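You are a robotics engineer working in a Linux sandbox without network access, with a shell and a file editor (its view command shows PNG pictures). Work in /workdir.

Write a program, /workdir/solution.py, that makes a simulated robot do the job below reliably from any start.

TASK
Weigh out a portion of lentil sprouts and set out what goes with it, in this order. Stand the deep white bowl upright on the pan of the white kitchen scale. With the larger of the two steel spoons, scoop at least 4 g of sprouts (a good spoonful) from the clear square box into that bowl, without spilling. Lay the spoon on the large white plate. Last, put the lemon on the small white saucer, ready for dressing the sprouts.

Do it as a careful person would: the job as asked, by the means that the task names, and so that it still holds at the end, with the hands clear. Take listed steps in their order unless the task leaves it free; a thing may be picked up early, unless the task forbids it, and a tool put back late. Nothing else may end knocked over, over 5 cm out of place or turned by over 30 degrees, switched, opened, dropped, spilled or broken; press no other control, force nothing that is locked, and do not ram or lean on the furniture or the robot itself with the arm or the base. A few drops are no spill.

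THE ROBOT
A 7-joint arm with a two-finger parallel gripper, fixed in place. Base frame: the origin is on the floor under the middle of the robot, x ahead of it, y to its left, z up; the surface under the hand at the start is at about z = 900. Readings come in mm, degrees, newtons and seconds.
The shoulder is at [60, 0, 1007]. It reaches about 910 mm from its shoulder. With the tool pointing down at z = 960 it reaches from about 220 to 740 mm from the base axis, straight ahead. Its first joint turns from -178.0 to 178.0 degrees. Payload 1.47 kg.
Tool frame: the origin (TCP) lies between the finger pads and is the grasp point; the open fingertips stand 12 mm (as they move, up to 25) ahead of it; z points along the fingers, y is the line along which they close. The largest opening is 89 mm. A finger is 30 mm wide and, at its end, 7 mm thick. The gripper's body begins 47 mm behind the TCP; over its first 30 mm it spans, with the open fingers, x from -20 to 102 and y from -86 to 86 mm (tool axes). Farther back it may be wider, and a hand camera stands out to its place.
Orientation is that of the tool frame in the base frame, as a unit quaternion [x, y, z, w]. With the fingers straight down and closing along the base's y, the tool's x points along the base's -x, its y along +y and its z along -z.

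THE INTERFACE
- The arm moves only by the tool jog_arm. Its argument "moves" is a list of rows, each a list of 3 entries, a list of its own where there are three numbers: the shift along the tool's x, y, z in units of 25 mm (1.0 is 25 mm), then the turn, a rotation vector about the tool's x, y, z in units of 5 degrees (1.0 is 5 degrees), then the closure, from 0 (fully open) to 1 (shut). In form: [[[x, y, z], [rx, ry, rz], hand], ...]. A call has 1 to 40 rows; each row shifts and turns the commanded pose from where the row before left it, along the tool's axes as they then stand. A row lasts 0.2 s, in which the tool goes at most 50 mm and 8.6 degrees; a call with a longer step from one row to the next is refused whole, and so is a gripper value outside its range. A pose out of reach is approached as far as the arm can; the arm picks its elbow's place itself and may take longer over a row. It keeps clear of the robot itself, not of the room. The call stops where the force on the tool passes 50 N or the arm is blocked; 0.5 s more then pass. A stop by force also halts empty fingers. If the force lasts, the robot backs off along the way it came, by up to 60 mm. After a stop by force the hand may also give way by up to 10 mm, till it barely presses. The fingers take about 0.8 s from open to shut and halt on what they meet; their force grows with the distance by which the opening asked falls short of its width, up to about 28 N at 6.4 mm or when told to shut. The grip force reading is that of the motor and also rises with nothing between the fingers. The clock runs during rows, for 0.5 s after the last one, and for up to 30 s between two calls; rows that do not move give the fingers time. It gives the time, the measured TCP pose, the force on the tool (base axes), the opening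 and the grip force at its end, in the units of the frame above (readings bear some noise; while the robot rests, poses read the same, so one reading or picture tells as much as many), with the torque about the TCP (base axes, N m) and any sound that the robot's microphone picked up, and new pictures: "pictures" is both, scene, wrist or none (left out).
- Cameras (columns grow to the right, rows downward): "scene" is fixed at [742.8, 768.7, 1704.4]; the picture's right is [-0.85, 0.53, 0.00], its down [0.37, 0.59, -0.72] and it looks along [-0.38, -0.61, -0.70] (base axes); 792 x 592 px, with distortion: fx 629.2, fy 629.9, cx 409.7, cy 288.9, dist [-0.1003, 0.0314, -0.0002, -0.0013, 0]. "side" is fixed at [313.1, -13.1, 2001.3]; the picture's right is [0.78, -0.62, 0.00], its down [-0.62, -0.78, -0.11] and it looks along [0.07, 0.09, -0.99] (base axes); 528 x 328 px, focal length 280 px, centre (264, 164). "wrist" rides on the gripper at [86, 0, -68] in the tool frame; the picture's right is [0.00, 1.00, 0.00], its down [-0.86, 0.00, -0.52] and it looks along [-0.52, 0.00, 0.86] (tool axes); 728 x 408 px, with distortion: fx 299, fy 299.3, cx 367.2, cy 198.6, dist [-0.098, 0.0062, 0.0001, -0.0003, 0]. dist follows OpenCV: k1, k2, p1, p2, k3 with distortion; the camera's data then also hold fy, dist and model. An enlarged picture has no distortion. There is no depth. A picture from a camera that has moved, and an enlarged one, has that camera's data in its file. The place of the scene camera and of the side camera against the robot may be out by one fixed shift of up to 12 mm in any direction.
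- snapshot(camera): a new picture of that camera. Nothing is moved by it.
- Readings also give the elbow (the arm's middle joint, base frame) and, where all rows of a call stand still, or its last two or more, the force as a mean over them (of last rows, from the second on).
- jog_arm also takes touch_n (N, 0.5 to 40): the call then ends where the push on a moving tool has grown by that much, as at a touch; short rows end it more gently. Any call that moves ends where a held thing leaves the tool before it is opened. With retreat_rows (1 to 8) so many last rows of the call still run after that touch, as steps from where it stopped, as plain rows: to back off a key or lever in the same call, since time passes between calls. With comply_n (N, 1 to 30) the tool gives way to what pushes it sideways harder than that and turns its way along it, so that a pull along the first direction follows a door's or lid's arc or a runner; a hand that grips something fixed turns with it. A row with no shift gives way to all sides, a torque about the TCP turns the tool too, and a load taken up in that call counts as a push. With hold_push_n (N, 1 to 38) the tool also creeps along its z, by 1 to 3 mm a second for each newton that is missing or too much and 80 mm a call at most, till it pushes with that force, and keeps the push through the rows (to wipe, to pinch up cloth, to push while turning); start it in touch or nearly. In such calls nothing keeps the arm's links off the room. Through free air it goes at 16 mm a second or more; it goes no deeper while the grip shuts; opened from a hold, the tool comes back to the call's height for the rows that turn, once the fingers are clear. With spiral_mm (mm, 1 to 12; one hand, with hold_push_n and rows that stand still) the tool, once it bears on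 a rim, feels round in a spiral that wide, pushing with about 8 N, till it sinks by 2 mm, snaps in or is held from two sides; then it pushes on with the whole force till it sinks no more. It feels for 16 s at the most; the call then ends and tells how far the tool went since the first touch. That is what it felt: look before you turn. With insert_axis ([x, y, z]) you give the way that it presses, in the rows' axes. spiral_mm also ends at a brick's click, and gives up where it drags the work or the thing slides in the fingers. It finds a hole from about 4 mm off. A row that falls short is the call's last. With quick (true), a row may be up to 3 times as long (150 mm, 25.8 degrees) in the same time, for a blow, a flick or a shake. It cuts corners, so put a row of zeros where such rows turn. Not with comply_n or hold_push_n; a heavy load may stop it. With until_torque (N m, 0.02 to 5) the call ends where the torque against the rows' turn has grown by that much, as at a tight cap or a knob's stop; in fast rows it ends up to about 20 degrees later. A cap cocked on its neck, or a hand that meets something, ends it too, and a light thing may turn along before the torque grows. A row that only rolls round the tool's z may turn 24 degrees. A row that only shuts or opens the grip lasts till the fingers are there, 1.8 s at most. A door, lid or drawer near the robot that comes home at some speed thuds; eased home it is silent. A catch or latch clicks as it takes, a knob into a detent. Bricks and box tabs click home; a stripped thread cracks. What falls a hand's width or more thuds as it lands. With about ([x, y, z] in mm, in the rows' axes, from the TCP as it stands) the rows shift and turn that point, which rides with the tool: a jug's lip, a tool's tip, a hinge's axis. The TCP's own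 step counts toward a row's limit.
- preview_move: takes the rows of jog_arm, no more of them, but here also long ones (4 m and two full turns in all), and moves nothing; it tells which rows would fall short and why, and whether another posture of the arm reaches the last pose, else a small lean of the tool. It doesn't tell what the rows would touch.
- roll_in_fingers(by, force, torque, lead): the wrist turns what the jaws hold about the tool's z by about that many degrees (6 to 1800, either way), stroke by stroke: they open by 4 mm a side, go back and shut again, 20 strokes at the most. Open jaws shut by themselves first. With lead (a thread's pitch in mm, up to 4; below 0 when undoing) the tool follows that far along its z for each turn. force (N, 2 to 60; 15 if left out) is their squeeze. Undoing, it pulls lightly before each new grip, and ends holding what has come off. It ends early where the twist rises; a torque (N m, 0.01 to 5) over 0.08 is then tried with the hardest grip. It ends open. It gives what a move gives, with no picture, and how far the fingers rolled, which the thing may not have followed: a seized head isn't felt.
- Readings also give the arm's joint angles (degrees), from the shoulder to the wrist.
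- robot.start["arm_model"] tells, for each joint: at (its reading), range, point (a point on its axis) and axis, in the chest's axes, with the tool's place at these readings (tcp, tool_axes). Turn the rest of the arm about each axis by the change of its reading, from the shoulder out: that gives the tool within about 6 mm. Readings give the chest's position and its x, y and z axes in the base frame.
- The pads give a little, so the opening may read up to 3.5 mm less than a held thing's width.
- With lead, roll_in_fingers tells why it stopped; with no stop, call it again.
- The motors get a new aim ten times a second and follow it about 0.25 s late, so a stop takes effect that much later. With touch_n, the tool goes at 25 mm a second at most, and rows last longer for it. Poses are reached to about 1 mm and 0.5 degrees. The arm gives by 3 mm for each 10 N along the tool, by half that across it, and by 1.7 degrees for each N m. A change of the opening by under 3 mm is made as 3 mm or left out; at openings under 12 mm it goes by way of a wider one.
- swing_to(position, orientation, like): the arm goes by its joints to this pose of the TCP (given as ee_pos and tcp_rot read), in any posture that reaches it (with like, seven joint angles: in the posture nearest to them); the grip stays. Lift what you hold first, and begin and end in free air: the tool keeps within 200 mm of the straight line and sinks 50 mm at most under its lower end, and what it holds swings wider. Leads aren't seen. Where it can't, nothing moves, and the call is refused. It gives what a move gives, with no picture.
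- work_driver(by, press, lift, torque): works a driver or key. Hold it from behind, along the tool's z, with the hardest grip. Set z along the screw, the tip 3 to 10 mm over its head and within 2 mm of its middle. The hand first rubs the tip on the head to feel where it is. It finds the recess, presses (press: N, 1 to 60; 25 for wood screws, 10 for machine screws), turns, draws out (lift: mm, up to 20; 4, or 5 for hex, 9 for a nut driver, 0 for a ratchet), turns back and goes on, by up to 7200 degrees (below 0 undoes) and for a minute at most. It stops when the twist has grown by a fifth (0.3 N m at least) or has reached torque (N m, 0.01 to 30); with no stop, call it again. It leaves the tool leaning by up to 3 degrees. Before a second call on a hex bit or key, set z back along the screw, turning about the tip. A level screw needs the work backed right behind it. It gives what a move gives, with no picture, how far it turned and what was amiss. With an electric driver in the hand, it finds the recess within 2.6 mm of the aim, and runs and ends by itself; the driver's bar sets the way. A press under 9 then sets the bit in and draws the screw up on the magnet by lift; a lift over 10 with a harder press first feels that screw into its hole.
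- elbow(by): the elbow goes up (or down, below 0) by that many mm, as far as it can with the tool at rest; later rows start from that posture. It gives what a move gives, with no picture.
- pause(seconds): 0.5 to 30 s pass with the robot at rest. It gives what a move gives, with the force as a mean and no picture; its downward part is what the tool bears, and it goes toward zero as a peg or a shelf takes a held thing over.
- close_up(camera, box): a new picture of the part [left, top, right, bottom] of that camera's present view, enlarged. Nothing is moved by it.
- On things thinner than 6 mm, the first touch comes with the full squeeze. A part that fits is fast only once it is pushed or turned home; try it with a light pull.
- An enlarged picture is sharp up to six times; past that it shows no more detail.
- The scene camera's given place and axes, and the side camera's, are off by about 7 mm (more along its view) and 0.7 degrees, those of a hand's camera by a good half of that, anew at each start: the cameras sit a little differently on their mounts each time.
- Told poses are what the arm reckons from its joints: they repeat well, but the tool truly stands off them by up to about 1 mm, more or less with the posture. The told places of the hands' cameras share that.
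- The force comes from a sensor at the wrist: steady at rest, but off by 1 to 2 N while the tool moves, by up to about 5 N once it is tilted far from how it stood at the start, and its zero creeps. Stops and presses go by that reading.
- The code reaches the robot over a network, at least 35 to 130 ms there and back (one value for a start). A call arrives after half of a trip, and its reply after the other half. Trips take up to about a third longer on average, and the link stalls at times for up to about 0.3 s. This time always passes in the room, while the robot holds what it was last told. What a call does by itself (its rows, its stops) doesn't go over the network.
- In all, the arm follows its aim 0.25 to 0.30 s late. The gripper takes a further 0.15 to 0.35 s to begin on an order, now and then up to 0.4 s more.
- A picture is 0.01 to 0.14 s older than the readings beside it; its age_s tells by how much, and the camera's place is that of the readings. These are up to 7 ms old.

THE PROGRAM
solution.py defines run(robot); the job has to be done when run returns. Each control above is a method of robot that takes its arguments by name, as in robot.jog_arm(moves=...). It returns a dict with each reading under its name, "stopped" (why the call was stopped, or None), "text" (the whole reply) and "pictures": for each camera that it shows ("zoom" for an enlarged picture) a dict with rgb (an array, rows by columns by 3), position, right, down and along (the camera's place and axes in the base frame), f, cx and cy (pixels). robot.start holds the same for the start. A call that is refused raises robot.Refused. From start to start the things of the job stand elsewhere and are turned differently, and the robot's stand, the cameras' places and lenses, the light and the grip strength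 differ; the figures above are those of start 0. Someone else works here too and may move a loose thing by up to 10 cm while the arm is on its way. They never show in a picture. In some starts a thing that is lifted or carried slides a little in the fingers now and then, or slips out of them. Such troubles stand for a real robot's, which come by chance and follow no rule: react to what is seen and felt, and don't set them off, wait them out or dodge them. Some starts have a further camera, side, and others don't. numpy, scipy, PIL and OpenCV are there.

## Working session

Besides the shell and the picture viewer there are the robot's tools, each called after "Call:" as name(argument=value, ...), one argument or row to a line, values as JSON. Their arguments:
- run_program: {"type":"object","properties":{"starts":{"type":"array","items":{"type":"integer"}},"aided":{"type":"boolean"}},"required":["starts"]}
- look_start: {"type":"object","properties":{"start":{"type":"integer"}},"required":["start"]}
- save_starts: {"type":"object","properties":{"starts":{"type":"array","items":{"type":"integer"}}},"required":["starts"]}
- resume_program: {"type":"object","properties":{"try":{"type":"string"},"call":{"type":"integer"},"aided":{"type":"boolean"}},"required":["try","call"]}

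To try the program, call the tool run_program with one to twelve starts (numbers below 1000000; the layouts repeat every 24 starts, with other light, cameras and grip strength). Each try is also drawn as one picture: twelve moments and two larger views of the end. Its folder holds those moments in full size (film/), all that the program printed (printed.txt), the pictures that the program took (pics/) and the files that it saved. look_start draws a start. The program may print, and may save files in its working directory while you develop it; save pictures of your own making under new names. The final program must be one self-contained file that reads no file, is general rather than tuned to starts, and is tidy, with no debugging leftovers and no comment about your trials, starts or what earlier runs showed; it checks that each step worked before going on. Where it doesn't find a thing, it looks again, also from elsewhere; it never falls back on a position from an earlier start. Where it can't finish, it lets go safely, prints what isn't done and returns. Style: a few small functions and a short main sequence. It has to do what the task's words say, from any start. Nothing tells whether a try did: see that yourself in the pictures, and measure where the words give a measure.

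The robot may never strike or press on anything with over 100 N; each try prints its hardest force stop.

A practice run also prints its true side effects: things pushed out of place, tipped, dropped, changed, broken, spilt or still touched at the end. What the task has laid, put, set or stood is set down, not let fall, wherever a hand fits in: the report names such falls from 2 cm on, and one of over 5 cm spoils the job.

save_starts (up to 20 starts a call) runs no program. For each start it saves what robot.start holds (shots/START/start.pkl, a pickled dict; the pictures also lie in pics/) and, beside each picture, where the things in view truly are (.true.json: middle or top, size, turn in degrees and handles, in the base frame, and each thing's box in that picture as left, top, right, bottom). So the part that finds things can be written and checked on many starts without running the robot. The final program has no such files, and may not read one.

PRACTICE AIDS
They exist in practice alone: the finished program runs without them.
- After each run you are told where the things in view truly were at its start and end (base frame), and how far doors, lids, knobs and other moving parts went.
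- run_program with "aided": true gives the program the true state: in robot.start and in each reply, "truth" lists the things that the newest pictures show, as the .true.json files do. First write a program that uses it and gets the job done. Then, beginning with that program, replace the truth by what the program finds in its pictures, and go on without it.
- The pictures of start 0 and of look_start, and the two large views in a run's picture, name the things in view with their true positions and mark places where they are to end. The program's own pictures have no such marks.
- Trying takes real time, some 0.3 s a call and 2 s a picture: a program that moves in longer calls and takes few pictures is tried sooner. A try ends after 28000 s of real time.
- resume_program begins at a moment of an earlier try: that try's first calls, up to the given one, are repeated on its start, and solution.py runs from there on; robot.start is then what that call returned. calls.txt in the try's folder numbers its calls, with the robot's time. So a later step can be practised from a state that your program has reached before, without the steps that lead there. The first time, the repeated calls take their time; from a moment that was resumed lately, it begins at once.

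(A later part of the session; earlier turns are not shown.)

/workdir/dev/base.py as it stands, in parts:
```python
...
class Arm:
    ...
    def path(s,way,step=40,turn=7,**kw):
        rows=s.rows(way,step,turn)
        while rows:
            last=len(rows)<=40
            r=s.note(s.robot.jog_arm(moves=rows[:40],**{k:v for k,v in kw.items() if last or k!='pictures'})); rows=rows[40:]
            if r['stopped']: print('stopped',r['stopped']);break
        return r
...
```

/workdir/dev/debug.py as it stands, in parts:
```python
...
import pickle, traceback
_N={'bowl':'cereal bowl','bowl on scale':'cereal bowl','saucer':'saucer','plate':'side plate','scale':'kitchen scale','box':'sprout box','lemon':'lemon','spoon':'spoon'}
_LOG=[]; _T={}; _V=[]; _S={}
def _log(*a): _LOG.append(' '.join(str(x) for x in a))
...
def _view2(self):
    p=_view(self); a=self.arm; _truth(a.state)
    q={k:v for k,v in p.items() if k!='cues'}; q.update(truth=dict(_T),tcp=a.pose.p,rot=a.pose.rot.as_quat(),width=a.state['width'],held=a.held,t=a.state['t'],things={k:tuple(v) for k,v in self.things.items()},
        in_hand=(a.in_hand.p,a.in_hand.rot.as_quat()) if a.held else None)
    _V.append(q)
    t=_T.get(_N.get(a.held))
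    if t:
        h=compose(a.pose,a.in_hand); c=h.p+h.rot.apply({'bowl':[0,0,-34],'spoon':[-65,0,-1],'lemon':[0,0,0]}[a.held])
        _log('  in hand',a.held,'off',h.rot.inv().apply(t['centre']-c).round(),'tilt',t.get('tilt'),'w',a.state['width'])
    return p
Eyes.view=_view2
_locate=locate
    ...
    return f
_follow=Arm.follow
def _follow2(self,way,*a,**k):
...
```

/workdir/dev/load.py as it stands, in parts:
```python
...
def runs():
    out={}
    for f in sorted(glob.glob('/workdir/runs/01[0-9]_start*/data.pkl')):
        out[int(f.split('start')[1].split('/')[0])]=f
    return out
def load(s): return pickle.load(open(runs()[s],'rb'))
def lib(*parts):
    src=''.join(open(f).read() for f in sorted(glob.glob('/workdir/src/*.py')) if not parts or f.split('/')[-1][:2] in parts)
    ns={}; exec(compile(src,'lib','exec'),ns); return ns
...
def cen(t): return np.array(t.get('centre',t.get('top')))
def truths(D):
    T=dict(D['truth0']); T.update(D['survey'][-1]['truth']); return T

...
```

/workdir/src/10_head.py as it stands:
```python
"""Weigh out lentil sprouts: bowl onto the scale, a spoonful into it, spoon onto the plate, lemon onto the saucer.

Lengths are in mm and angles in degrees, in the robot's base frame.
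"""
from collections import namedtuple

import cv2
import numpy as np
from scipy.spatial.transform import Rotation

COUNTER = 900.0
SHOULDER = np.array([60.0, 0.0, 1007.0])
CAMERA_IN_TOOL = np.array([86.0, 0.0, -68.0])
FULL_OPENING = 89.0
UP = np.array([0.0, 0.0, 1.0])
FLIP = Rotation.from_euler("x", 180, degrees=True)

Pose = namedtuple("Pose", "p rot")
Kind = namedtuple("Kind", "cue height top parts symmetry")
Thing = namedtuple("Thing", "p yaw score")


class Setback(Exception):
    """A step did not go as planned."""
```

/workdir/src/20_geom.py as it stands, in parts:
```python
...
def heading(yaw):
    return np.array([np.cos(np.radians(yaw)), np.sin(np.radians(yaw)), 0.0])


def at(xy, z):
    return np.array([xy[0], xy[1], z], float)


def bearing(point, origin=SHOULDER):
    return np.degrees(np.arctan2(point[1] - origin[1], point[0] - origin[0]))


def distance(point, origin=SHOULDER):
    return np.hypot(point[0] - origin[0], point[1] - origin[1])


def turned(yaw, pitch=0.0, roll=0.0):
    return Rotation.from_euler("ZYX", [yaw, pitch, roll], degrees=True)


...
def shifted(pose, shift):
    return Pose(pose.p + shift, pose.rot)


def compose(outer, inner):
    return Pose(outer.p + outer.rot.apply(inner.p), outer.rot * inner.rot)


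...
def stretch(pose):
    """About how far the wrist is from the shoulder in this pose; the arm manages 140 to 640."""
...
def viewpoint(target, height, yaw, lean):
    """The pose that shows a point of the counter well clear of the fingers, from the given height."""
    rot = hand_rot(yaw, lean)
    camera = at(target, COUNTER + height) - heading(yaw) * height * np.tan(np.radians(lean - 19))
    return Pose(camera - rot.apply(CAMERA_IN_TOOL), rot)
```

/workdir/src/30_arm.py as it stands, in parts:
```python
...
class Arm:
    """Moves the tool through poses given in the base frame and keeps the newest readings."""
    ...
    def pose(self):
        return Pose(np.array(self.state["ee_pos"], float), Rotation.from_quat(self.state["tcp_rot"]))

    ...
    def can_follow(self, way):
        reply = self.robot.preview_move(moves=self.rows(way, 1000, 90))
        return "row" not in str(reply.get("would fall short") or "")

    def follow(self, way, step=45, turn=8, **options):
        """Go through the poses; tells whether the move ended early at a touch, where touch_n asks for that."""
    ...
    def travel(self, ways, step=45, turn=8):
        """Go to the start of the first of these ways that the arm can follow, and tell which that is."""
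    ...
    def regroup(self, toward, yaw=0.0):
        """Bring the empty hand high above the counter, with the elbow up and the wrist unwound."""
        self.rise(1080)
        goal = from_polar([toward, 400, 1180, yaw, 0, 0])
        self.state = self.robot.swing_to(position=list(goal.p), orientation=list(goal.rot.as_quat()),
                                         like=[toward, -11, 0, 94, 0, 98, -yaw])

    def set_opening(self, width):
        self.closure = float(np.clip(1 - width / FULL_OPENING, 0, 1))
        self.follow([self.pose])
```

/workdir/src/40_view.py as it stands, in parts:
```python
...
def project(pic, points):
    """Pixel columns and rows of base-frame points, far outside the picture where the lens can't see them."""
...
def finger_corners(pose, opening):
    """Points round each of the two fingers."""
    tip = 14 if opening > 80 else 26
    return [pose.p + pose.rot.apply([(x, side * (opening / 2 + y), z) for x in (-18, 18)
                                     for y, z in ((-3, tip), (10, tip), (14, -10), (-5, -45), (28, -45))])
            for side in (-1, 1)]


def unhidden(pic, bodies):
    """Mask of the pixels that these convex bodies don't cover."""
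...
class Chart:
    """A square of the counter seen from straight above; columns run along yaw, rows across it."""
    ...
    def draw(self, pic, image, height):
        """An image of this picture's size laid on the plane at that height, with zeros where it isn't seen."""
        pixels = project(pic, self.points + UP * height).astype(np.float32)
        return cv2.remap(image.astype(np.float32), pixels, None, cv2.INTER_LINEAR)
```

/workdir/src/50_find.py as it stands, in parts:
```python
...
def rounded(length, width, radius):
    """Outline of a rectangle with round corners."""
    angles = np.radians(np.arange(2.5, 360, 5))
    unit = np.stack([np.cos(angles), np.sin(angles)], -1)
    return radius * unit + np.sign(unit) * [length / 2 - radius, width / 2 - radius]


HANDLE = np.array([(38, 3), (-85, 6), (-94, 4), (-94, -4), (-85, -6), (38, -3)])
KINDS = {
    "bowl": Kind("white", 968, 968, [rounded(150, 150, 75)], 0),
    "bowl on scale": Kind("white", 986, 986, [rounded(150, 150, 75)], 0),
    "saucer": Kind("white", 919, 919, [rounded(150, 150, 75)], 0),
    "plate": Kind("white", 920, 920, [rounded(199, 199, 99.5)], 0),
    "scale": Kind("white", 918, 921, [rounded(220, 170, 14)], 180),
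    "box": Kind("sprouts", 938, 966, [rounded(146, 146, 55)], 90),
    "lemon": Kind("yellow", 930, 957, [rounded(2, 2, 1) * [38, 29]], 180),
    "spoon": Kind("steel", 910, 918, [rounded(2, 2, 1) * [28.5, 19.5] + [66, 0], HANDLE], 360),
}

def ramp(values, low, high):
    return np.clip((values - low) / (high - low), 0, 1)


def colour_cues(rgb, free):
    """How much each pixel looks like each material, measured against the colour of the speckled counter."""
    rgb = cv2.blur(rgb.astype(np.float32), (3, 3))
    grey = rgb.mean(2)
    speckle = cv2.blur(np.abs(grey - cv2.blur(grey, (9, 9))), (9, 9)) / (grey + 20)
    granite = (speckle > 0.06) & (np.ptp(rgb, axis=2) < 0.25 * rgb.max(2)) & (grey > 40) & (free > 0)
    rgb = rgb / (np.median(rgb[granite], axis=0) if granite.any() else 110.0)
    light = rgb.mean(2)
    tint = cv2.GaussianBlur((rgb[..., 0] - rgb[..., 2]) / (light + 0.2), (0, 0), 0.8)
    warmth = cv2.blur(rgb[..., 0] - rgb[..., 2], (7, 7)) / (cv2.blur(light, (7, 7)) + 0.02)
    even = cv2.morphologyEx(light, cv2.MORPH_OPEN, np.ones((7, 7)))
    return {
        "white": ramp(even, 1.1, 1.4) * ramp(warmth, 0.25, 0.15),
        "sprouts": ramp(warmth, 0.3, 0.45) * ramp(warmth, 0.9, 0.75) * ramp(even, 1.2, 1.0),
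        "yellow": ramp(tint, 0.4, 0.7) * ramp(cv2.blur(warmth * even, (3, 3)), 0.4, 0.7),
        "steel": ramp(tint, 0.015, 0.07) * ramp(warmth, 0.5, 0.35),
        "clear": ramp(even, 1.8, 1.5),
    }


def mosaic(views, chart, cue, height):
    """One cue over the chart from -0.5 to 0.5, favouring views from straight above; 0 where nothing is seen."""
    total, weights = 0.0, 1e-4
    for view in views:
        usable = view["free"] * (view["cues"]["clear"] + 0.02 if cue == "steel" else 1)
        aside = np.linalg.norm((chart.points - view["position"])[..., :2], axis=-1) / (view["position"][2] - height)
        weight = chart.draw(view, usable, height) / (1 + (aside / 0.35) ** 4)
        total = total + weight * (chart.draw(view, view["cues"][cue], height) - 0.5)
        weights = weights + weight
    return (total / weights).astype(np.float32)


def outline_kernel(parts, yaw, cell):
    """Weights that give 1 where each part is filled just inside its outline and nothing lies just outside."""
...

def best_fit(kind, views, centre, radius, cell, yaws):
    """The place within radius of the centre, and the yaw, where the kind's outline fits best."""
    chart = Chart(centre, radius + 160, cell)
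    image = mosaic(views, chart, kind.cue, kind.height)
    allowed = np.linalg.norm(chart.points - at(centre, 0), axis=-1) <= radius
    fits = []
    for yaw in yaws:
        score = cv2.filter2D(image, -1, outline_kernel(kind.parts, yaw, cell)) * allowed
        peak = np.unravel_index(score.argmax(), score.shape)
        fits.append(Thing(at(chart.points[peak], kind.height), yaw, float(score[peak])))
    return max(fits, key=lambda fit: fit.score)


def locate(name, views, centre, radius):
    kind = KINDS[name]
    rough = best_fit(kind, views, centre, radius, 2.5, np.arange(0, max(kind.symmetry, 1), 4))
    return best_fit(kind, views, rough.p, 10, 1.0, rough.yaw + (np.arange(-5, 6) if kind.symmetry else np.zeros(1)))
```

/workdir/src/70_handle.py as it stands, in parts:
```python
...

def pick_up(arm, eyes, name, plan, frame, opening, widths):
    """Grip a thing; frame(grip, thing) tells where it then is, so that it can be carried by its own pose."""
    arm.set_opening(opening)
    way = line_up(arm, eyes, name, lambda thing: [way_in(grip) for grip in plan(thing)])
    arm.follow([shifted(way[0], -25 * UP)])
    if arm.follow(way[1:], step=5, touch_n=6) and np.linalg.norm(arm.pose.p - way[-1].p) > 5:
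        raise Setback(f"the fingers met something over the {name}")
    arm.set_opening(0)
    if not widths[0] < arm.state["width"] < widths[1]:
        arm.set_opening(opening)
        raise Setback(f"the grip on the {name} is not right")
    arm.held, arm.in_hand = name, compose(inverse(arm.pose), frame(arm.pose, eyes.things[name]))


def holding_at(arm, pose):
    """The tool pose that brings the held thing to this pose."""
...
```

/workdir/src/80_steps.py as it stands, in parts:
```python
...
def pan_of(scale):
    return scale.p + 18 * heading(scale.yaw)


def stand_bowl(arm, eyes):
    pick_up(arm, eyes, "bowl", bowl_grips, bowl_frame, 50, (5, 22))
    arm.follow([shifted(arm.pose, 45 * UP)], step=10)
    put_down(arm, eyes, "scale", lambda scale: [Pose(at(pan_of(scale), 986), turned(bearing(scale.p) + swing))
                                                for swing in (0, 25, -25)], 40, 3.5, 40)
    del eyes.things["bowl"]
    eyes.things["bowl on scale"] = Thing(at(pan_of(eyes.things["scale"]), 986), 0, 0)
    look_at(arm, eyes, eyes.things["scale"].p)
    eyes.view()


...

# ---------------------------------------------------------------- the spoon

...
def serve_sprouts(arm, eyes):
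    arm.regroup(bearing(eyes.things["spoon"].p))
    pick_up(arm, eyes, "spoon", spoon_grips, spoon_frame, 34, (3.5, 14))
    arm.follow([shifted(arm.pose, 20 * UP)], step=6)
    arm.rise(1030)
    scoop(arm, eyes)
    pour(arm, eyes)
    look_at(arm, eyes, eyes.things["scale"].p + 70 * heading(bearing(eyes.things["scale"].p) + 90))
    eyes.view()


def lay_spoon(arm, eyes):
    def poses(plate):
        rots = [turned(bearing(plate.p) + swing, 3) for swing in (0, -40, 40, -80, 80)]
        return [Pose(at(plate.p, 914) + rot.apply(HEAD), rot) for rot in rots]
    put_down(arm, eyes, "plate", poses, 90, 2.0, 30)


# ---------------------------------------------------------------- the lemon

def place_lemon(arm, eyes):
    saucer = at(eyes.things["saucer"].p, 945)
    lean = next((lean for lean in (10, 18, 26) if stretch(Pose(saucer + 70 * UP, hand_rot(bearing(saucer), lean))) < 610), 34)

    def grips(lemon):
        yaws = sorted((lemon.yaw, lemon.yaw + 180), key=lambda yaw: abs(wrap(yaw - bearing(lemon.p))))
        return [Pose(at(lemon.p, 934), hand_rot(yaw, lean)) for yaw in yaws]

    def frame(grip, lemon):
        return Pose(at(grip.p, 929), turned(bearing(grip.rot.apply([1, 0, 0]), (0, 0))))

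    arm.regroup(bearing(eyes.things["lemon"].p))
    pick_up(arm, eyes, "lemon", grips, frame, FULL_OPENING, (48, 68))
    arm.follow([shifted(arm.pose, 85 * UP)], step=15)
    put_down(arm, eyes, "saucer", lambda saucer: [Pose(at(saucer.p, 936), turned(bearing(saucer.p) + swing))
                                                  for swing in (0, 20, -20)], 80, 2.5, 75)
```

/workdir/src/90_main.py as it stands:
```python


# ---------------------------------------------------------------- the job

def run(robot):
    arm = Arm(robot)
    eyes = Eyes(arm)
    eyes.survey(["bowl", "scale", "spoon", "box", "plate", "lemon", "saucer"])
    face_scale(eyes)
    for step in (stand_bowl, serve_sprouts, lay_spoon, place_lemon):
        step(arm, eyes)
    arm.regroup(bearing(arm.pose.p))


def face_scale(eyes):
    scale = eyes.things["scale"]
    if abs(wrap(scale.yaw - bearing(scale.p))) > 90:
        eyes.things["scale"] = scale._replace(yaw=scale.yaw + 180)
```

```bash
cd /workdir && python3 - <<'E'
s=open('/workdir/src/10_head.py').read()
s=s.replace('from collections import','import re\nfrom collections import')
open('/workdir/src/10_head.py','w').write(s)

s=open('/workdir/src/50_find.py').read()
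s=s.replace('''    "box": Kind''','''    "display": Kind("green", 918, 921, [rounded(24, 61, 1)], 180),
    "box": Kind''')
s=s.replace('''    "spoon": Kind("steel", 910, 918, [rounded(2, 2, 1) * [28.5, 19.5] + [66, 0], HANDLE], 360),
''','''    "spoon": Kind("steel", 910, 918, SPOON, 360),
    "spoon on plate": Kind("not white", 922, 932, SPOON, 360),
''')
s=s.replace('''HANDLE = np.array([(38, 3), (-85, 6), (-94, 4), (-94, -4), (-85, -6), (38, -3)])
''','''SPOON = [rounded(2, 2, 1) * [28.5, 19.5] + [66, 0], np.array([(38, 3), (-85, 6), (-94, 4), (-94, -4), (-85, -6), (38, -3)])]
''')
s=s.replace('''    return {
        "white": ramp(even, 1.1, 1.4) * ramp(warmth, 0.25, 0.15),
''','''    white = ramp(even, 1.1, 1.4) * ramp(warmth, 0.25, 0.15)
    green = cv2.morphologyEx((2 * rgb[..., 1] - rgb[..., 0] - rgb[..., 2]) / (light + 0.2), cv2.MORPH_CLOSE, np.ones((7, 7)))
    return {
        "white": white,
        "not white": 1 - white,
        "green": ramp(green, 0.06, 0.14),
''')
s=s.replace('''    return (total / weights).astype(np.float32)''','''    return (total / weights).astype(np.float32), (weights > 3e-4).astype(np.float32)''')
s=s.replace('''"""One cue over the chart from -0.5 to 0.5, favouring views from straight above; 0 where nothing is seen."""''','''"""One cue over the chart from -0.5 to 0.5, favouring views from straight above, and the mask of what is seen."""''')
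a=s.index('def best_fit'); b=s.index('def locate')
s=s[:a]+'''def best_fit(kind, views, centre, radius, cell, yaws):
    """The place within radius of the centre, and the yaw, where the outline fits best; its seen part gives the score."""
    chart = Chart(centre, radius + 160, cell)
    image, seen = mosaic(views, chart, kind.cue, kind.height)
    allowed = np.linalg.norm(chart.points - at(centre, 0), axis=-1) <= radius
    fits = []
    for yaw in yaws:
        kernel = outline_kernel(kind.parts, yaw, cell)
        match = np.where(allowed, cv2.filter2D(image, -1, kernel), -1)
        fits.append((match.max(), np.unravel_index(match.argmax(), match.shape), yaw, np.abs(kernel)))
    match, peak, yaw, weights = max(fits, key=lambda fit: fit[0])
    share = cv2.filter2D(seen, -1, weights / weights.sum())[peak]
    return Thing(at(chart.points[peak], kind.height), yaw, float(match / max(share, 0.45)))


'''+s[b:]
s+='''

# ---------------------------------------------------------------- reading the scale

'''+open('/workdir/dev/glyphs.txt').read()+'''

def read_glyph(ink):
    cells = cv2.resize(ink.astype(np.float32), (6, 8), interpolation=cv2.INTER_AREA).ravel() + np.linspace(0, 1e-3, 48)
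    likeness = {char: np.corrcoef(cells, [int(level) for level in rows.replace(" ", "")])[0, 1]
                for char, rows in GLYPHS.items()}
    char = max(likeness, key=likeness.get)
    return char if likeness[char] > 0.85 else "?"


def read_display(pic, display):
    """The grams on the display, or None where it can't be read."""
    cell = 0.3
    grey = Chart(display.p, 33, cell, display.yaw - 90).draw(pic, pic["rgb"][..., 1], display.p[2])[::-1][55:-55]
    ink = (grey < 0.6 * cv2.morphologyEx(grey, cv2.MORPH_CLOSE, np.ones((21, 21)))).astype(np.uint8)
    text = ""
    for x, y, width, height, _ in sorted(cv2.connectedComponentsWithStats(ink)[2][1:].tolist()):
        if 11 < height * cell < 19:
            count = max(1, round(width / height / 0.75))
            text += "".join(map(read_glyph, np.array_split(ink[y:y + height, x:x + width], count, axis=1)))
    number = re.fullmatch(r"(\\d+)g", text)
    return int(number[1]) if number else None
'''
open('/workdir/src/50_find.py','w').write(s)
E
cat > src/60_eyes.py <<'E'


# ---------------------------------------------------------------- keeping track of things

def ring(radius, height, stretched=1.0, shift=0.0):
    return np.column_stack([rounded(2, 2, 1) * [radius * stretched, radius] + [shift, 0], np.full(72, height)])


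HELD_SHAPES = {
    "bowl": [np.vstack([ring(80, 3), ring(68, -35), ring(40, -71)])],
    "spoon": [np.vstack([ring(23, -4, 1.5), ring(23, 12, 1.5)]), ring(10, 0, 8, -95)],
    "lemon": [np.vstack([ring(34, 0, 1.4), ring(24, 22, 1.4), ring(24, -22, 1.4)])],
}
GOOD_SCORE = 0.45


class Eyes:
    """Looks through the wrist camera and remembers where the things were last seen."""

    def __init__(self, arm):
        self.arm = arm
        self.things = {}

    def view(self):
        arm = self.arm
        arm.follow([arm.pose], pictures="wrist")
        pic = dict(arm.state["pictures"]["wrist"])
        bodies = finger_corners(arm.pose, arm.state["width"])
        if arm.held:
            held = compose(arm.pose, arm.in_hand)
            bodies += [held.p + held.rot.apply(shape) for shape in HELD_SHAPES[arm.held]]
        pic["free"] = unhidden(pic, bodies)
        pic["cues"] = colour_cues(pic["rgb"], pic["free"])
        return pic

    def work_bearing(self):
        """Which way the sprout box lies, roughly, going by the fixed camera."""
        pic = dict(self.arm.robot.snapshot(camera="scene")["pictures"]["scene"])
        pic["free"] = unhidden(pic, [])
        pic["cues"] = colour_cues(pic["rgb"], pic["free"])
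        return bearing(best_fit(KINDS["box"], [pic], SHOULDER, 850, 4, range(0, 90, 15)).p)

    def survey(self, names):
        """Sweep the camera over the counter until these things are found."""
        arm, views = self.arm, []
        middle = bearing(self.things["box"].p) if "box" in self.things else self.work_bearing()
        arm.regroup(middle - 50, 90)
        arm.set_opening(FULL_OPENING)
        for reach, bearings in ((400, np.arange(-45, 54, 14)), (500, np.arange(66, -70, -18))):
            for toward in middle + bearings:
                arm.travel([[viewpoint(SHOULDER + reach * heading(toward), 380, toward + 90, 19)]])
                views.append(self.view())
            names = [name for name in names if not self.spot(name, views, SHOULDER + 300 * heading(middle), 680)]
            if not names:
                return
        raise Setback(f"can't find the {' and '.join(names)}")

    def spot(self, name, views, centre, radius):
        """Search these views for a thing and note where it is; tells whether it was found."""
        thing = locate(name, views, centre, radius)
        if thing.score < GOOD_SCORE:
            return False
        if name == "scale":
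            display = locate("display", views, thing.p, 100)
            if display.score >= GOOD_SCORE:
                self.things["display"] = facing("display", display, bearing(thing.p, display.p))
            elif name not in self.things:
                return False
        toward = self.things["display" if name == "scale" else name].yaw if name in (*self.things, "scale") else 0
        self.things[name] = facing(name, thing, toward)
        return True

    def find(self, name):
        """Look for a thing near where it was: from here, then from higher up and from either side."""
        here, views = self.arm.pose, []
        side = heading(bearing(here.p) + 90)
        back = 70 * UP - heading(bearing(here.p)) * np.interp(stretch(here), [400, 600], [0, 60])
        for shift in (0 * UP, back, back + 70 * side, back - 70 * side):
            if shift.any():
                if not self.arm.can_follow([shifted(here, shift)]):
                    continue
                self.arm.follow([shifted(here, shift)], step=20)
            views.append(self.view())
            if self.spot(name, views, self.things[name].p, 130):
                return self.things[name]
        raise Setback(f"lost sight of the {name}")

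    def look_at(self, target, aside=0):
        """Go where the camera has this point in view, so many mm to the right of its middle."""
        lean, toward = np.interp(distance(target), [300, 800], [8, 42]), bearing(target)
        self.arm.travel([[viewpoint(target + aside * heading(toward + yaw + 90), height, toward + yaw, lean)]
                         for height, yaw in ((300, 0), (260, 0), (300, 50), (300, -50))])

    def weigh(self):
        """Read the scale, from another place each time that glare or the spoon is in the way."""
        for aside in (80, -80, 140, 20):
            self.look_at(self.things["display"].p + 40 * heading(self.things["display"].yaw), aside)
            pic = self.view()
            if self.spot("display", [pic], self.things["display"].p, 130):
                column, row = project(pic, self.things["display"].p)
                height, width = pic["rgb"].shape[:2]
                box = np.clip([column - 80, row - 55, column + 80, row + 55], 0, [width, height] * 2).astype(int)
                zoom = self.arm.robot.close_up(camera="wrist", box=box.tolist())["pictures"]["zoom"]
                grams = read_display(zoom, self.things["display"])
                if grams is not None:
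                    return grams
        raise Setback("can't read the scale")

    def clearance(self, points, ignore=()):
        """The least sideways gap between these points and the things that reach up to them."""
        gaps = [100.0]
        for name, thing in self.things.items():
            kind = KINDS[name]
            if name not in ignore:
                outline = cv2.convexHull(np.vstack(kind.parts).astype(np.float32) * (1.2 if name == "box" else 1))
                local = turned(-thing.yaw).apply(points - thing.p)[points[:, 2] < kind.top + 8]
                gaps += [-cv2.pointPolygonTest(outline, (x, y), True) for x, y, _ in local]
        return min(gaps)


def facing(name, thing, yaw):
    """The thing with that one of its like-looking yaws that is nearest to the given one."""
    symmetry = KINDS[name].symmetry or 360
    return thing._replace(yaw=thing.yaw + symmetry * round((yaw - thing.yaw) / symmetry))
E
python3 - <<'E'
s=open('/workdir/src/70_handle.py').read()
s=s.replace('''def pick_up(arm, eyes, name, plan, frame, opening, widths):
    """Grip a thing; frame(grip, thing) tells where it then is, so that it can be carried by its own pose."""
    arm.set_opening(opening)
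''','''def pick_up(arm, eyes, name, plan, frame, opening, widths):
    """Grip a thing; frame(grip, thing) tells where it then is, so that it can be carried by its own pose."""
    arm.regroup(bearing(eyes.things[name].p))
    arm.set_opening(opening)
''')
s=s.replace('''    arm.set_opening(0)
    if not widths''','''    arm.set_opening(0)
    if name == "spoon":
        eyes.view()
        arm.set_opening(20)
        arm.follow([arm.pose] * 3)
        arm.set_opening(0)
        eyes.view()
    if not widths''')
open('/workdir/src/70_handle.py','w').write(s)

s=open('/workdir/src/80_steps.py').read()
a=s.index('    look_at(arm, eyes, eyes.things["scale"].p)\n'); b=s.index('# ---------------------------------------------------------------- the spoon')
s=s[:a]+'''    eyes.look_at(pan_of(eyes.things["scale"]))
    eyes.find("bowl on scale")
    print("empty", eyes.weigh())


'''+s[b:]
s=s.replace('''    arm.regroup(bearing(eyes.things["spoon"].p))\n''','').replace('''    arm.regroup(bearing(eyes.things["lemon"].p))\n''','')
s=s.replace('''    look_at(arm, eyes, eyes.things["scale"].p + 70 * heading(bearing(eyes.things["scale"].p) + 90))
    eyes.view()
''','''    print("full", eyes.weigh())
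''')
s=s.replace('''"plate", poses, 90, 2.0, 30)
''','''"plate", poses, 90, 2.0, 30)
    eyes.look_at(eyes.things["plate"].p)
    eyes.spot("spoon on plate", [eyes.view()], eyes.things["plate"].p, 60)
''')
s=s.replace('''80, 2.5, 75)
''','''80, 2.5, 75)
    eyes.look_at(eyes.things["saucer"].p)
    eyes.spot("lemon", [eyes.view()], eyes.things["saucer"].p, 130)
''')
open('/workdir/src/80_steps.py','w').write(s)
s=open('/workdir/src/90_main.py').read()
s=s[:s.index('\n\ndef face_scale')].replace('    face_scale(eyes)\n','')
open('/workdir/src/90_main.py','w').write(s)
s=open('/workdir/dev/debug.py').read()
s=s.replace("'spoon':'spoon'}","'spoon':'spoon','spoon on plate':'spoon'}")
s=s.replace("    return p\nEyes.view","    elif a.state['width']<10 and 'spoon' in _T: _log('  spoon tilt',_T['spoon']['tilt'],a.state['width'])\n    return p\nEyes.view")
s=s.replace("_follow=Arm.follow","""_rd=read_display
def read_display(pic,d):
    r=_rd(pic,d); _log('  read',r); _V[-1]['zoom']=(pic,tuple(d),r); return r
_follow=Arm.follow""")
open('/workdir/dev/debug.py','w').write(s)
E
./build.sh dev/debug.py dev/noscoop.py; python3 - <<'E'
import sys; sys.path.insert(0,'/workdir/dev')
from load import *
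L=lib(); globals().update(L)
for s in runs():
    D=load(s); T=truths(D); t=T['kitchen scale']; c=cen(t)-86*heading(t['yaw']+90); out=[]
    for V in (D['survey'],[D['kitchen scale pan']]):
        for p in V:
            p['free']=unhidden(p,finger_corners(Pose(p['tcp'],Rotation.from_quat(p['rot'])),p['width'])); p['cues']=colour_cues(p['rgb'],p['free'])
        f=facing('display',locate('display',V,cen(t),100),t['yaw']+90); out.append('%.2f %s %d'%(f.score,(f.p-c)[:2].round(),f.yaw-t['yaw']-90))
    print(s,out,read_display(V[0],f))
E
```

```text
753 solution.py
1 ['0.65 [-2.  0.] 3', '0.91 [-5.  2.] 0'] 0
8 ['0.80 [-9. -1.] 1', '0.85 [1. 7.] 0'] 0
48 ['0.74 [-2.  0.] -3', '0.86 [0. 0.] 0'] 0
50 ['0.84 [-0.  1.] 0', '0.83 [ 4. -0.] 0'] 0
51 ['0.83 [-3. -1.] 0', '0.89 [1. 3.] 0'] 0
52 ['0.82 [-2. -4.] 0', '0.84 [1. 1.] 0'] 0
53 ['0.69 [4. 5.] 3', '0.79 [ 6. -5.] -3'] 0
54 ['0.78 [2. 0.] 3', '0.82 [ 1. -2.] -3'] 0
55 ['0.81 [ 2. -2.] -1', '0.84 [-2. -4.] 0'] 0
57 ['0.79 [-2.  5.] 1', '0.91 [-2.  2.] 0'] 0
58 ['0.77 [-5.  5.] 1', '0.82 [7. 4.] 0'] 0
59 ['0.74 [-2.  6.] 3', '0.88 [2. 4.] 0'] 0
```

Call:
run_program(
  starts=[62,63,64,65,66,67,68,70,71,72],
  aided=true,
)

```text
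start 62: the program ran to its end; ended at 47 s after 37 calls; force stops 0; side effects: none; picture: runs/015_start62/film.png
truly, at the start (base frame, mm): cereal bowl middle [372.0, -239.0, 934.0], turned 59.0 degrees; kitchen scale pan top [643.0, -182.0, 918.0], turned -90.0 degrees; spoon middle [370.0, 30.0, 909.0], turned 0.0 degrees; sprout box middle [570.0, 50.0, 933.0], turned -90.0 degrees; side plate middle [370.0, 250.0, 910.0], turned -90.0 degrees; lemon middle [356.0, -45.0, 928.0], turned 21.0 degrees; saucer middle [567.0, 309.0, 909.0], turned -99.0 degrees; bottle cap middle [734.0, 443.0, 1086.0], turned -70.0 degrees; oil bottle middle [734.0, 443.0, 996.0], turned -70.0 degrees
truly, at the end (base frame, mm): cereal bowl middle [373.0, -185.0, 934.0], turned 60.0 degrees; kitchen scale pan top [643.0, -182.0, 918.0], turned -90.0 degrees; spoon middle [370.0, 30.0, 909.0], turned 0.0 degrees; sprout box middle [570.0, 50.0, 933.0], turned -90.0 degrees; side plate middle [370.0, 250.0, 910.0], turned -90.0 degrees; lemon middle [356.0, -45.0, 928.0], turned 21.0 degrees; saucer middle [567.0, 309.0, 909.0], turned -99.0 degrees; kitchen scale tare button middle [539.0, -237.0, 919.0], slid to -0.0 (shut 0.0, open 2.0); kitchen scale middle [625.0, -182.0, 909.0], turned -90.0 degrees
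truly, parts that move: kitchen scale tare button slides from 0 (shut) to 2 (open) mm: -0 at the start, -0 to -0 on the way, -0 at the end
FAILED Setback('the grip on the bowl is not right')

start 63: the program ran to its end; ended at 73 s after 59 calls; force stops 0; side effects: none; picture: runs/015_start63/film.png
truly, at the start (base frame, mm): cereal bowl middle [475.0, -174.0, 934.0], turned -172.0 degrees; kitchen scale pan top [643.0, -32.0, 918.0], turned -90.0 degrees; spoon middle [370.0, 180.0, 909.0], turned 0.0 degrees; sprout box middle [570.0, 200.0, 933.0], turned -90.0 degrees; side plate middle [372.0, 449.0, 910.0], turned -138.0 degrees; lemon middle [351.0, 113.0, 928.0], turned 173.0 degrees; saucer middle [620.0, 442.0, 909.0], turned 102.0 degrees
truly, at the end (base frame, mm): cereal bowl middle [649.0, -33.0, 952.0], turned 127.0 degrees; kitchen scale pan top [643.0, -32.0, 918.0], turned -90.0 degrees; spoon middle [370.0, 180.0, 909.0], turned 0.0 degrees; sprout box middle [570.0, 200.0, 933.0], turned -90.0 degrees; side plate middle [372.0, 449.0, 910.0], turned -138.0 degrees; lemon middle [351.0, 113.0, 928.0], turned 173.0 degrees; saucer middle [620.0, 442.0, 909.0], turned 102.0 degrees; kitchen scale tare button middle [539.0, -87.0, 919.0], slid to -0.0 (shut 0.0, open 2.0); kitchen scale middle [625.0, -32.0, 909.0], turned -90.0 degrees; kettle switch middle [748.0, -304.0, 938.0], turned to 0.0 degrees (shut 0.0, open 14.0); dial middle [850.0, -100.0, 948.0], turned to 0.0 degrees (shut 0.0, open 355.0); kettle lid middle [858.0, -308.0, 1115.0], turned to -0.0 degrees (shut 0.0, open 82.0); sponge middle [550.0, -395.0, 916.0]; kitchen timer middle [850.0, -100.0, 917.0], turned -90.0 degrees; jar lid middle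 [900.0, 15.0, 974.0], turned -90.0 degrees; kettle middle [843.0, -332.0, 1014.0], turned -120.0 degrees
truly, parts that move: kitchen scale tare button slides from 0 (shut) to 2 (open) mm: -0 at the start, -0 to -0 on the way, -0 at the end; kettle switch turns from 0 (shut) to 14 (open) degrees: 0 at the start, 0 to 0 on the way, 0 at the end; kettle lid turns from 0 (shut) to 82 (open) degrees: -0 at the start, -0 to -0 on the way, -0 at the end; dial turns from 0 (shut) to 355 (open) degrees: 0 at the start, 0 to 0 on the way, 0 at the end
FAILED Setback('lost sight of the bowl on scale')

start 64: the program ran to its end; ended at 47 s after 35 calls; force stops 0; side effects: soak bowl is still touched; picture: runs/015_start64/film.png
truly, at the start (base frame, mm): cereal bowl middle [401.0, -80.0, 934.0], turned 1.0 degrees; kitchen scale pan top [643.0, -32.0, 918.0], turned -90.0 degrees; spoon middle [381.0, 250.0, 909.0], turned -111.0 degrees; sprout box middle [570.0, 200.0, 933.0], turned -90.0 degrees; side plate middle [359.0, 597.0, 910.0], turned -78.0 degrees; lemon middle [330.0, 83.0, 928.0], turned 154.0 degrees; saucer middle [654.0, 402.0, 909.0], turned 90.0 degrees; kitchen scale tare button middle [539.0, -87.0, 919.0], slid to -0.0 (shut 0.0, open 2.0); kitchen scale middle [625.0, -32.0, 909.0], turned -90.0 degrees; sponge middle [550.0, -395.0, 916.0]
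truly, at the end (base frame, mm): cereal bowl middle [319.0, -129.0, 934.0], turned 4.0 degrees; kitchen scale pan top [643.0, -32.0, 918.0], turned -90.0 degrees; spoon middle [381.0, 250.0, 909.0], turned -111.0 degrees; sprout box middle [570.0, 200.0, 933.0], turned -90.0 degrees; side plate middle [359.0, 597.0, 910.0], turned -78.0 degrees; lemon middle [330.0, 83.0, 928.0], turned 154.0 degrees; saucer middle [654.0, 402.0, 909.0], turned 90.0 degrees; kitchen scale tare button middle [539.0, -87.0, 919.0], slid to -0.0 (shut 0.0, open 2.0); kitchen scale middle [625.0, -32.0, 909.0], turned -90.0 degrees; sponge middle [550.0, -395.0, 916.0]; kettle switch middle [748.0, -304.0, 938.0], turned to 0.0 degrees (shut 0.0, open 14.0)
truly, parts that move: kitchen scale tare button slides from 0 (shut) to 2 (open) mm: -0 at the start, -0 to -0 on the way, -0 at the end; kettle switch turns from 0 (shut) to 14 (open) degrees: 0 at the start, 0 to 0 on the way, 0 at the end
FAILED Setback('the fingers met something over the bowl')

start 65: the program ran to its end; ended at 95 s after 73 calls; force stops 0; side effects: spoon was dropped, not set down; spoon was let fall 9 cm into its place; picture: runs/015_start65/film.png
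truly, at the start (base frame, mm): cereal bowl middle [349.0, -187.0, 934.0], turned -177.0 degrees; kitchen scale pan top [643.0, -132.0, 918.0], turned -90.0 degrees; spoon middle [370.0, 80.0, 909.0], turned 0.0 degrees; sprout box middle [570.0, 100.0, 933.0], turned -90.0 degrees; side plate middle [382.0, 422.0, 910.0], turned 19.0 degrees; lemon middle [433.0, 166.0, 928.0], turned 87.0 degrees; saucer middle [629.0, 309.0, 909.0], turned 73.0 degrees
truly, at the end (base frame, mm): cereal bowl middle [647.0, -130.0, 952.0], turned 124.0 degrees; kitchen scale pan top [643.0, -132.0, 918.0], turned -90.0 degrees; spoon middle [316.0, 80.0, 911.0], turned 2.0 degrees; sprout box middle [570.0, 100.0, 933.0], turned -90.0 degrees; side plate middle [382.0, 422.0, 910.0], turned 19.0 degrees; lemon middle [433.0, 166.0, 928.0], turned 87.0 degrees; saucer middle [629.0, 309.0, 909.0], turned 73.0 degrees; kitchen scale tare button middle [539.0, -187.0, 919.0], slid to -0.0 (shut 0.0, open 2.0); kitchen scale middle [625.0, -132.0, 909.0], turned -90.0 degrees
truly, parts that move: kitchen scale tare button slides from 0 (shut) to 2 (open) mm: -0 at the start, -0 to -0 on the way, -0 at the end; dial turns from 0 (shut) to 355 (open) degrees: 0 at the start, 0 to 0 on the way, 0 at the end; kettle switch turns from 0 (shut) to 14 (open) degrees: 0 at the start, 0 to 0 on the way, 0 at the end
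empty 333
FAILED Setback('the spoon slipped out of the fingers')

start 66: the program ran to its end; ended at 177 s after 122 calls; force stops 0; side effects: none; picture: runs/015_start66/film.png
truly, at the start (base frame, mm): cereal bowl middle [478.0, 142.0, 934.0], turned 32.0 degrees; kitchen scale pan top [619.0, 362.0, 918.0], turned -45.0 degrees; spoon middle [222.0, 260.0, 909.0], turned 134.0 degrees; sprout box middle [403.0, 474.0, 933.0], turned -45.0 degrees; side plate middle [12.0, 549.0, 910.0], turned -165.0 degrees; lemon middle [381.0, 275.0, 928.0], turned -79.0 degrees; saucer middle [250.0, 658.0, 909.0], turned -60.0 degrees; kitchen scale tare button middle [584.0, 249.0, 919.0], slid to -0.0 (shut 0.0, open 2.0); kitchen scale middle [606.0, 349.0, 909.0], turned -45.0 degrees
truly, at the end (base frame, mm): cereal bowl middle [621.0, 364.0, 952.0], turned -33.0 degrees; kitchen scale pan top [619.0, 362.0, 918.0], turned -45.0 degrees; spoon middle [12.0, 547.0, 922.0], turned 95.0 degrees; sprout box middle [403.0, 474.0, 933.0], turned -45.0 degrees; side plate middle [12.0, 549.0, 910.0], turned -165.0 degrees; lemon middle [251.0, 661.0, 932.0], turned -107.0 degrees; saucer middle [250.0, 658.0, 909.0], turned -60.0 degrees
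truly, parts that move: kitchen scale tare button slides from 0 (shut) to 2 (open) mm: -0 at the start, -0 to -0 on the way, -0 at the end; kettle switch turns from 0 (shut) to 14 (open) degrees: 0 at the start, 0 to 0 on the way, 0 at the end; dial turns from 0 (shut) to 355 (open) degrees: 0 at the start, 0 to 0 on the way, 0 at the end; kettle lid turns from 0 (shut) to 82 (open) degrees: -0 at the start, -0 to -0 on the way, -0 at the end; top counter drawer slides from 0 (shut) to 475 (open) mm: 0 at the start, 0 to 0 on the way, 0 at the end
empty 333
full 333

start 67: the program ran to its end; ended at 57 s after 53 calls; force stops 0; side effects: none; picture: runs/015_start67/film.png
truly, at the start (base frame, mm): cereal bowl middle [386.0, 204.0, 934.0], turned 58.0 degrees; kitchen scale pan top [583.0, 397.0, 918.0], turned -45.0 degrees; spoon middle [181.0, 375.0, 909.0], turned 18.0 degrees; sprout box middle [368.0, 509.0, 933.0], turned -45.0 degrees; side plate middle [10.0, 544.0, 910.0], turned 150.0 degrees; lemon middle [226.0, 271.0, 928.0], turned -137.0 degrees; saucer middle [215.0, 686.0, 909.0], turned -134.0 degrees; kitchen scale tare button middle [549.0, 284.0, 919.0], slid to -0.0 (shut 0.0, open 2.0); kitchen scale middle [571.0, 384.0, 909.0], turned -45.0 degrees
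truly, at the end (base frame, mm): cereal bowl middle [386.0, 204.0, 934.0], turned 58.0 degrees; kitchen scale pan top [583.0, 397.0, 918.0], turned -45.0 degrees; spoon middle [181.0, 375.0, 909.0], turned 18.0 degrees; sprout box middle [368.0, 509.0, 933.0], turned -45.0 degrees; side plate middle [10.0, 544.0, 910.0], turned 150.0 degrees; lemon middle [226.0, 271.0, 928.0], turned -137.0 degrees; saucer middle [215.0, 686.0, 909.0], turned -134.0 degrees; kitchen scale tare button middle [549.0, 284.0, 919.0], slid to -0.0 (shut 0.0, open 2.0); kitchen scale middle [571.0, 384.0, 909.0], turned -45.0 degrees; sponge middle [774.0, 74.0, 916.0]
truly, parts that move: kitchen scale tare button slides from 0 (shut) to 2 (open) mm: -0 at the start, -0 to -0 on the way, -0 at the end
FAILED Setback("can't line up with the bowl")

start 68: the program ran to its end; ended at 170 s after 123 calls; force stops 0; side effects: none; picture: runs/015_start68/film.png
truly, at the start (base frame, mm): cereal bowl middle [445.0, -178.0, 934.0], turned -89.0 degrees; kitchen scale pan top [693.0, -132.0, 918.0], turned -90.0 degrees; spoon middle [382.0, 130.0, 909.0], turned 13.0 degrees; sprout box middle [620.0, 100.0, 933.0], turned -90.0 degrees; side plate middle [395.0, 458.0, 910.0], turned -22.0 degrees; lemon middle [388.0, 3.0, 928.0], turned 7.0 degrees; saucer middle [705.0, 323.0, 909.0], turned 157.0 degrees; kitchen scale tare button middle [589.0, -187.0, 919.0], slid to -0.0 (shut 0.0, open 2.0); kitchen scale middle [675.0, -132.0, 909.0], turned -90.0 degrees
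truly, at the end (base frame, mm): cereal bowl middle [697.0, -133.0, 952.0], turned -157.0 degrees; kitchen scale pan top [693.0, -132.0, 918.0], turned -90.0 degrees; spoon middle [396.0, 460.0, 922.0], turned 54.0 degrees; sprout box middle [620.0, 100.0, 933.0], turned -90.0 degrees; side plate middle [395.0, 458.0, 910.0], turned -22.0 degrees; lemon middle [700.0, 320.0, 932.0], turned 28.0 degrees; saucer middle [705.0, 323.0, 909.0], turned 157.0 degrees
truly, parts that move: kitchen scale tare button slides from 0 (shut) to 2 (open) mm: -0 at the start, -0 to -0 on the way, -0 at the end; kettle switch turns from 0 (shut) to 14 (open) degrees: 0 at the start, 0 to 0 on the way, 0 at the end; dial turns from 0 (shut) to 355 (open) degrees: 0 at the start, 0 to 0 on the way, 0 at the end; kettle lid turns from 0 (shut) to 82 (open) degrees: -0 at the start, -0 to -0 on the way, -0 at the end
empty 333
full 333

start 70: the program ran to its end; ended at 76 s after 59 calls; force stops 0; side effects: none; picture: runs/015_start70/film.png
truly, at the start (base frame, mm): cereal bowl middle [382.0, -76.0, 934.0], turned -178.0 degrees; kitchen scale pan top [693.0, -32.0, 918.0], turned -90.0 degrees; spoon middle [417.0, 246.0, 909.0], turned -8.0 degrees; sprout box middle [620.0, 200.0, 933.0], turned -90.0 degrees; side plate middle [432.0, 565.0, 910.0], turned 19.0 degrees; lemon middle [466.0, 136.0, 928.0], turned -75.0 degrees; saucer middle [663.0, 465.0, 909.0], turned -179.0 degrees; kitchen scale tare button middle [589.0, -87.0, 919.0], slid to -0.0 (shut 0.0, open 2.0); kitchen scale middle [675.0, -32.0, 909.0], turned -90.0 degrees
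truly, at the end (base frame, mm): cereal bowl middle [698.0, -24.0, 952.0], turned 119.0 degrees; kitchen scale pan top [693.0, -32.0, 918.0], turned -90.0 degrees; spoon middle [417.0, 246.0, 909.0], turned -8.0 degrees; sprout box middle [620.0, 200.0, 933.0], turned -90.0 degrees; side plate middle [432.0, 565.0, 910.0], turned 19.0 degrees; lemon middle [466.0, 136.0, 928.0], turned -75.0 degrees; saucer middle [663.0, 465.0, 909.0], turned -179.0 degrees; kitchen scale tare button middle [589.0, -87.0, 919.0], slid to -0.0 (shut 0.0, open 2.0); kitchen scale middle [675.0, -32.0, 909.0], turned -90.0 degrees; kettle switch middle [798.0, -304.0, 938.0], turned to 0.0 degrees (shut 0.0, open 14.0); dial middle [900.0, -100.0, 948.0], turned to 0.0 degrees (shut 0.0, open 355.0); kettle lid middle [908.0, -308.0, 1115.0], turned to -0.0 degrees (shut 0.0, open 82.0); sponge middle [600.0, -395.0, 916.0]; kitchen timer middle [900.0, -100.0, 917.0], turned -90.0 degrees; jar lid middle [950.0, 15.0, 974.0], turned -90.0 degrees; kettle middle [893.0, -332.0, 1014.0], turned -120.0 degrees
truly, parts that move: kitchen scale tare button slides from 0 (shut) to 2 (open) mm: -0 at the start, -0 to -0 on the way, -0 at the end; dial turns from 0 (shut) to 355 (open) degrees: 0 at the start, 0 to 0 on the way, 0 at the end; kettle switch turns from 0 (shut) to 14 (open) degrees: 0 at the start, 0 to 0 on the way, 0 at the end; kettle lid turns from 0 (shut) to 82 (open) degrees: -0 at the start, -0 to -0 on the way, -0 at the end
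FAILED Setback('lost sight of the bowl on scale')

start 71: the program ran to its end; ended at 82 s after 59 calls; force stops 0; side effects: none; picture: runs/015_start71/film.png
truly, at the start (base frame, mm): cereal bowl middle [359.0, -285.0, 934.0], turned -139.0 degrees; kitchen scale pan top [643.0, -232.0, 918.0], turned -90.0 degrees; spoon middle [405.0, 91.0, 909.0], turned -79.0 degrees; sprout box middle [570.0, 0.0, 933.0], turned -90.0 degrees; side plate middle [381.0, 349.0, 910.0], turned 110.0 degrees; lemon middle [305.0, 51.0, 928.0], turned -176.0 degrees; saucer middle [639.0, 234.0, 909.0], turned 52.0 degrees; kitchen scale tare button middle [539.0, -287.0, 919.0], slid to -0.0 (shut 0.0, open 2.0); kitchen scale middle [625.0, -232.0, 909.0], turned -90.0 degrees; sponge middle [550.0, -595.0, 916.0]
truly, at the end (base frame, mm): cereal bowl middle [642.0, -236.0, 952.0], turned 159.0 degrees; kitchen scale pan top [643.0, -232.0, 918.0], turned -90.0 degrees; spoon middle [405.0, 91.0, 909.0], turned -79.0 degrees; sprout box middle [570.0, 0.0, 933.0], turned -90.0 degrees; side plate middle [381.0, 349.0, 910.0], turned 110.0 degrees; lemon middle [305.0, 51.0, 928.0], turned -176.0 degrees; saucer middle [639.0, 234.0, 909.0], turned 52.0 degrees; kitchen scale tare button middle [539.0, -287.0, 919.0], slid to -0.0 (shut 0.0, open 2.0); kitchen scale middle [625.0, -232.0, 909.0], turned -90.0 degrees; dial middle [850.0, -300.0, 948.0], turned to 0.0 degrees (shut 0.0, open 355.0); kettle switch middle [748.0, -504.0, 938.0], turned to 0.0 degrees (shut 0.0, open 14.0); sponge middle [550.0, -595.0, 916.0]; kitchen timer middle [850.0, -300.0, 917.0], turned -90.0 degrees; kettle lid middle [858.0, -508.0, 1115.0], turned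 to -0.0 degrees (shut 0.0, open 82.0); jar lid middle [900.0, -185.0, 974.0], turned -90.0 degrees
truly, parts that move: kitchen scale tare button slides from 0 (shut) to 2 (open) mm: -0 at the start, -0 to -0 on the way, -0 at the end; dial turns from 0 (shut) to 355 (open) degrees: 0 at the start, 0 to 0 on the way, 0 at the end; kettle switch turns from 0 (shut) to 14 (open) degrees: 0 at the start, 0 to 0 on the way, 0 at the end; kettle lid turns from 0 (shut) to 82 (open) degrees: -0 at the start, -0 to -0 on the way, -0 at the end
FAILED Setback('lost sight of the bowl on scale')

start 72: the program ran to its end; ended at 59 s after 51 calls; force stops 0; side effects: none; picture: runs/015_start72/film.png
truly, at the start (base frame, mm): cereal bowl middle [369.0, -221.0, 934.0], turned -104.0 degrees; kitchen scale pan top [643.0, -182.0, 918.0], turned -90.0 degrees; spoon middle [370.0, 30.0, 909.0], turned 0.0 degrees; sprout box middle [570.0, 50.0, 933.0], turned -90.0 degrees; side plate middle [391.0, 477.0, 910.0], turned -77.0 degrees; lemon middle [406.0, -50.0, 928.0], turned -163.0 degrees; saucer middle [557.0, 246.0, 909.0], turned -105.0 degrees; kitchen scale tare button middle [539.0, -237.0, 919.0], slid to -0.0 (shut 0.0, open 2.0); kitchen scale middle [625.0, -182.0, 909.0], turned -90.0 degrees
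truly, at the end (base frame, mm): cereal bowl middle [369.0, -221.0, 934.0], turned -104.0 degrees; kitchen scale pan top [643.0, -182.0, 918.0], turned -90.0 degrees; spoon middle [370.0, 30.0, 909.0], turned 0.0 degrees; sprout box middle [570.0, 50.0, 933.0], turned -90.0 degrees; side plate middle [391.0, 477.0, 910.0], turned -77.0 degrees; lemon middle [406.0, -50.0, 928.0], turned -163.0 degrees; saucer middle [557.0, 246.0, 909.0], turned -105.0 degrees; sponge middle [550.0, -545.0, 916.0]; kitchen scale tare button middle [539.0, -237.0, 919.0], slid to -0.0 (shut 0.0, open 2.0)
truly, parts that move: kitchen scale tare button slides from 0 (shut) to 2 (open) mm: -0 at the start, -0 to -0 on the way, -0 at the end; dial turns from 0 (shut) to 355 (open) degrees: 0 at the start, 0 to 0 on the way, 0 at the end; kettle switch turns from 0 (shut) to 14 (open) degrees: 0 at the start, 0 to 0 on the way, 0 at the end; kettle lid turns from 0 (shut) to 82 (open) degrees: -0 at the start, -0 to -0 on the way, -0 at the end
FAILED Setback("can't find the spoon")
```

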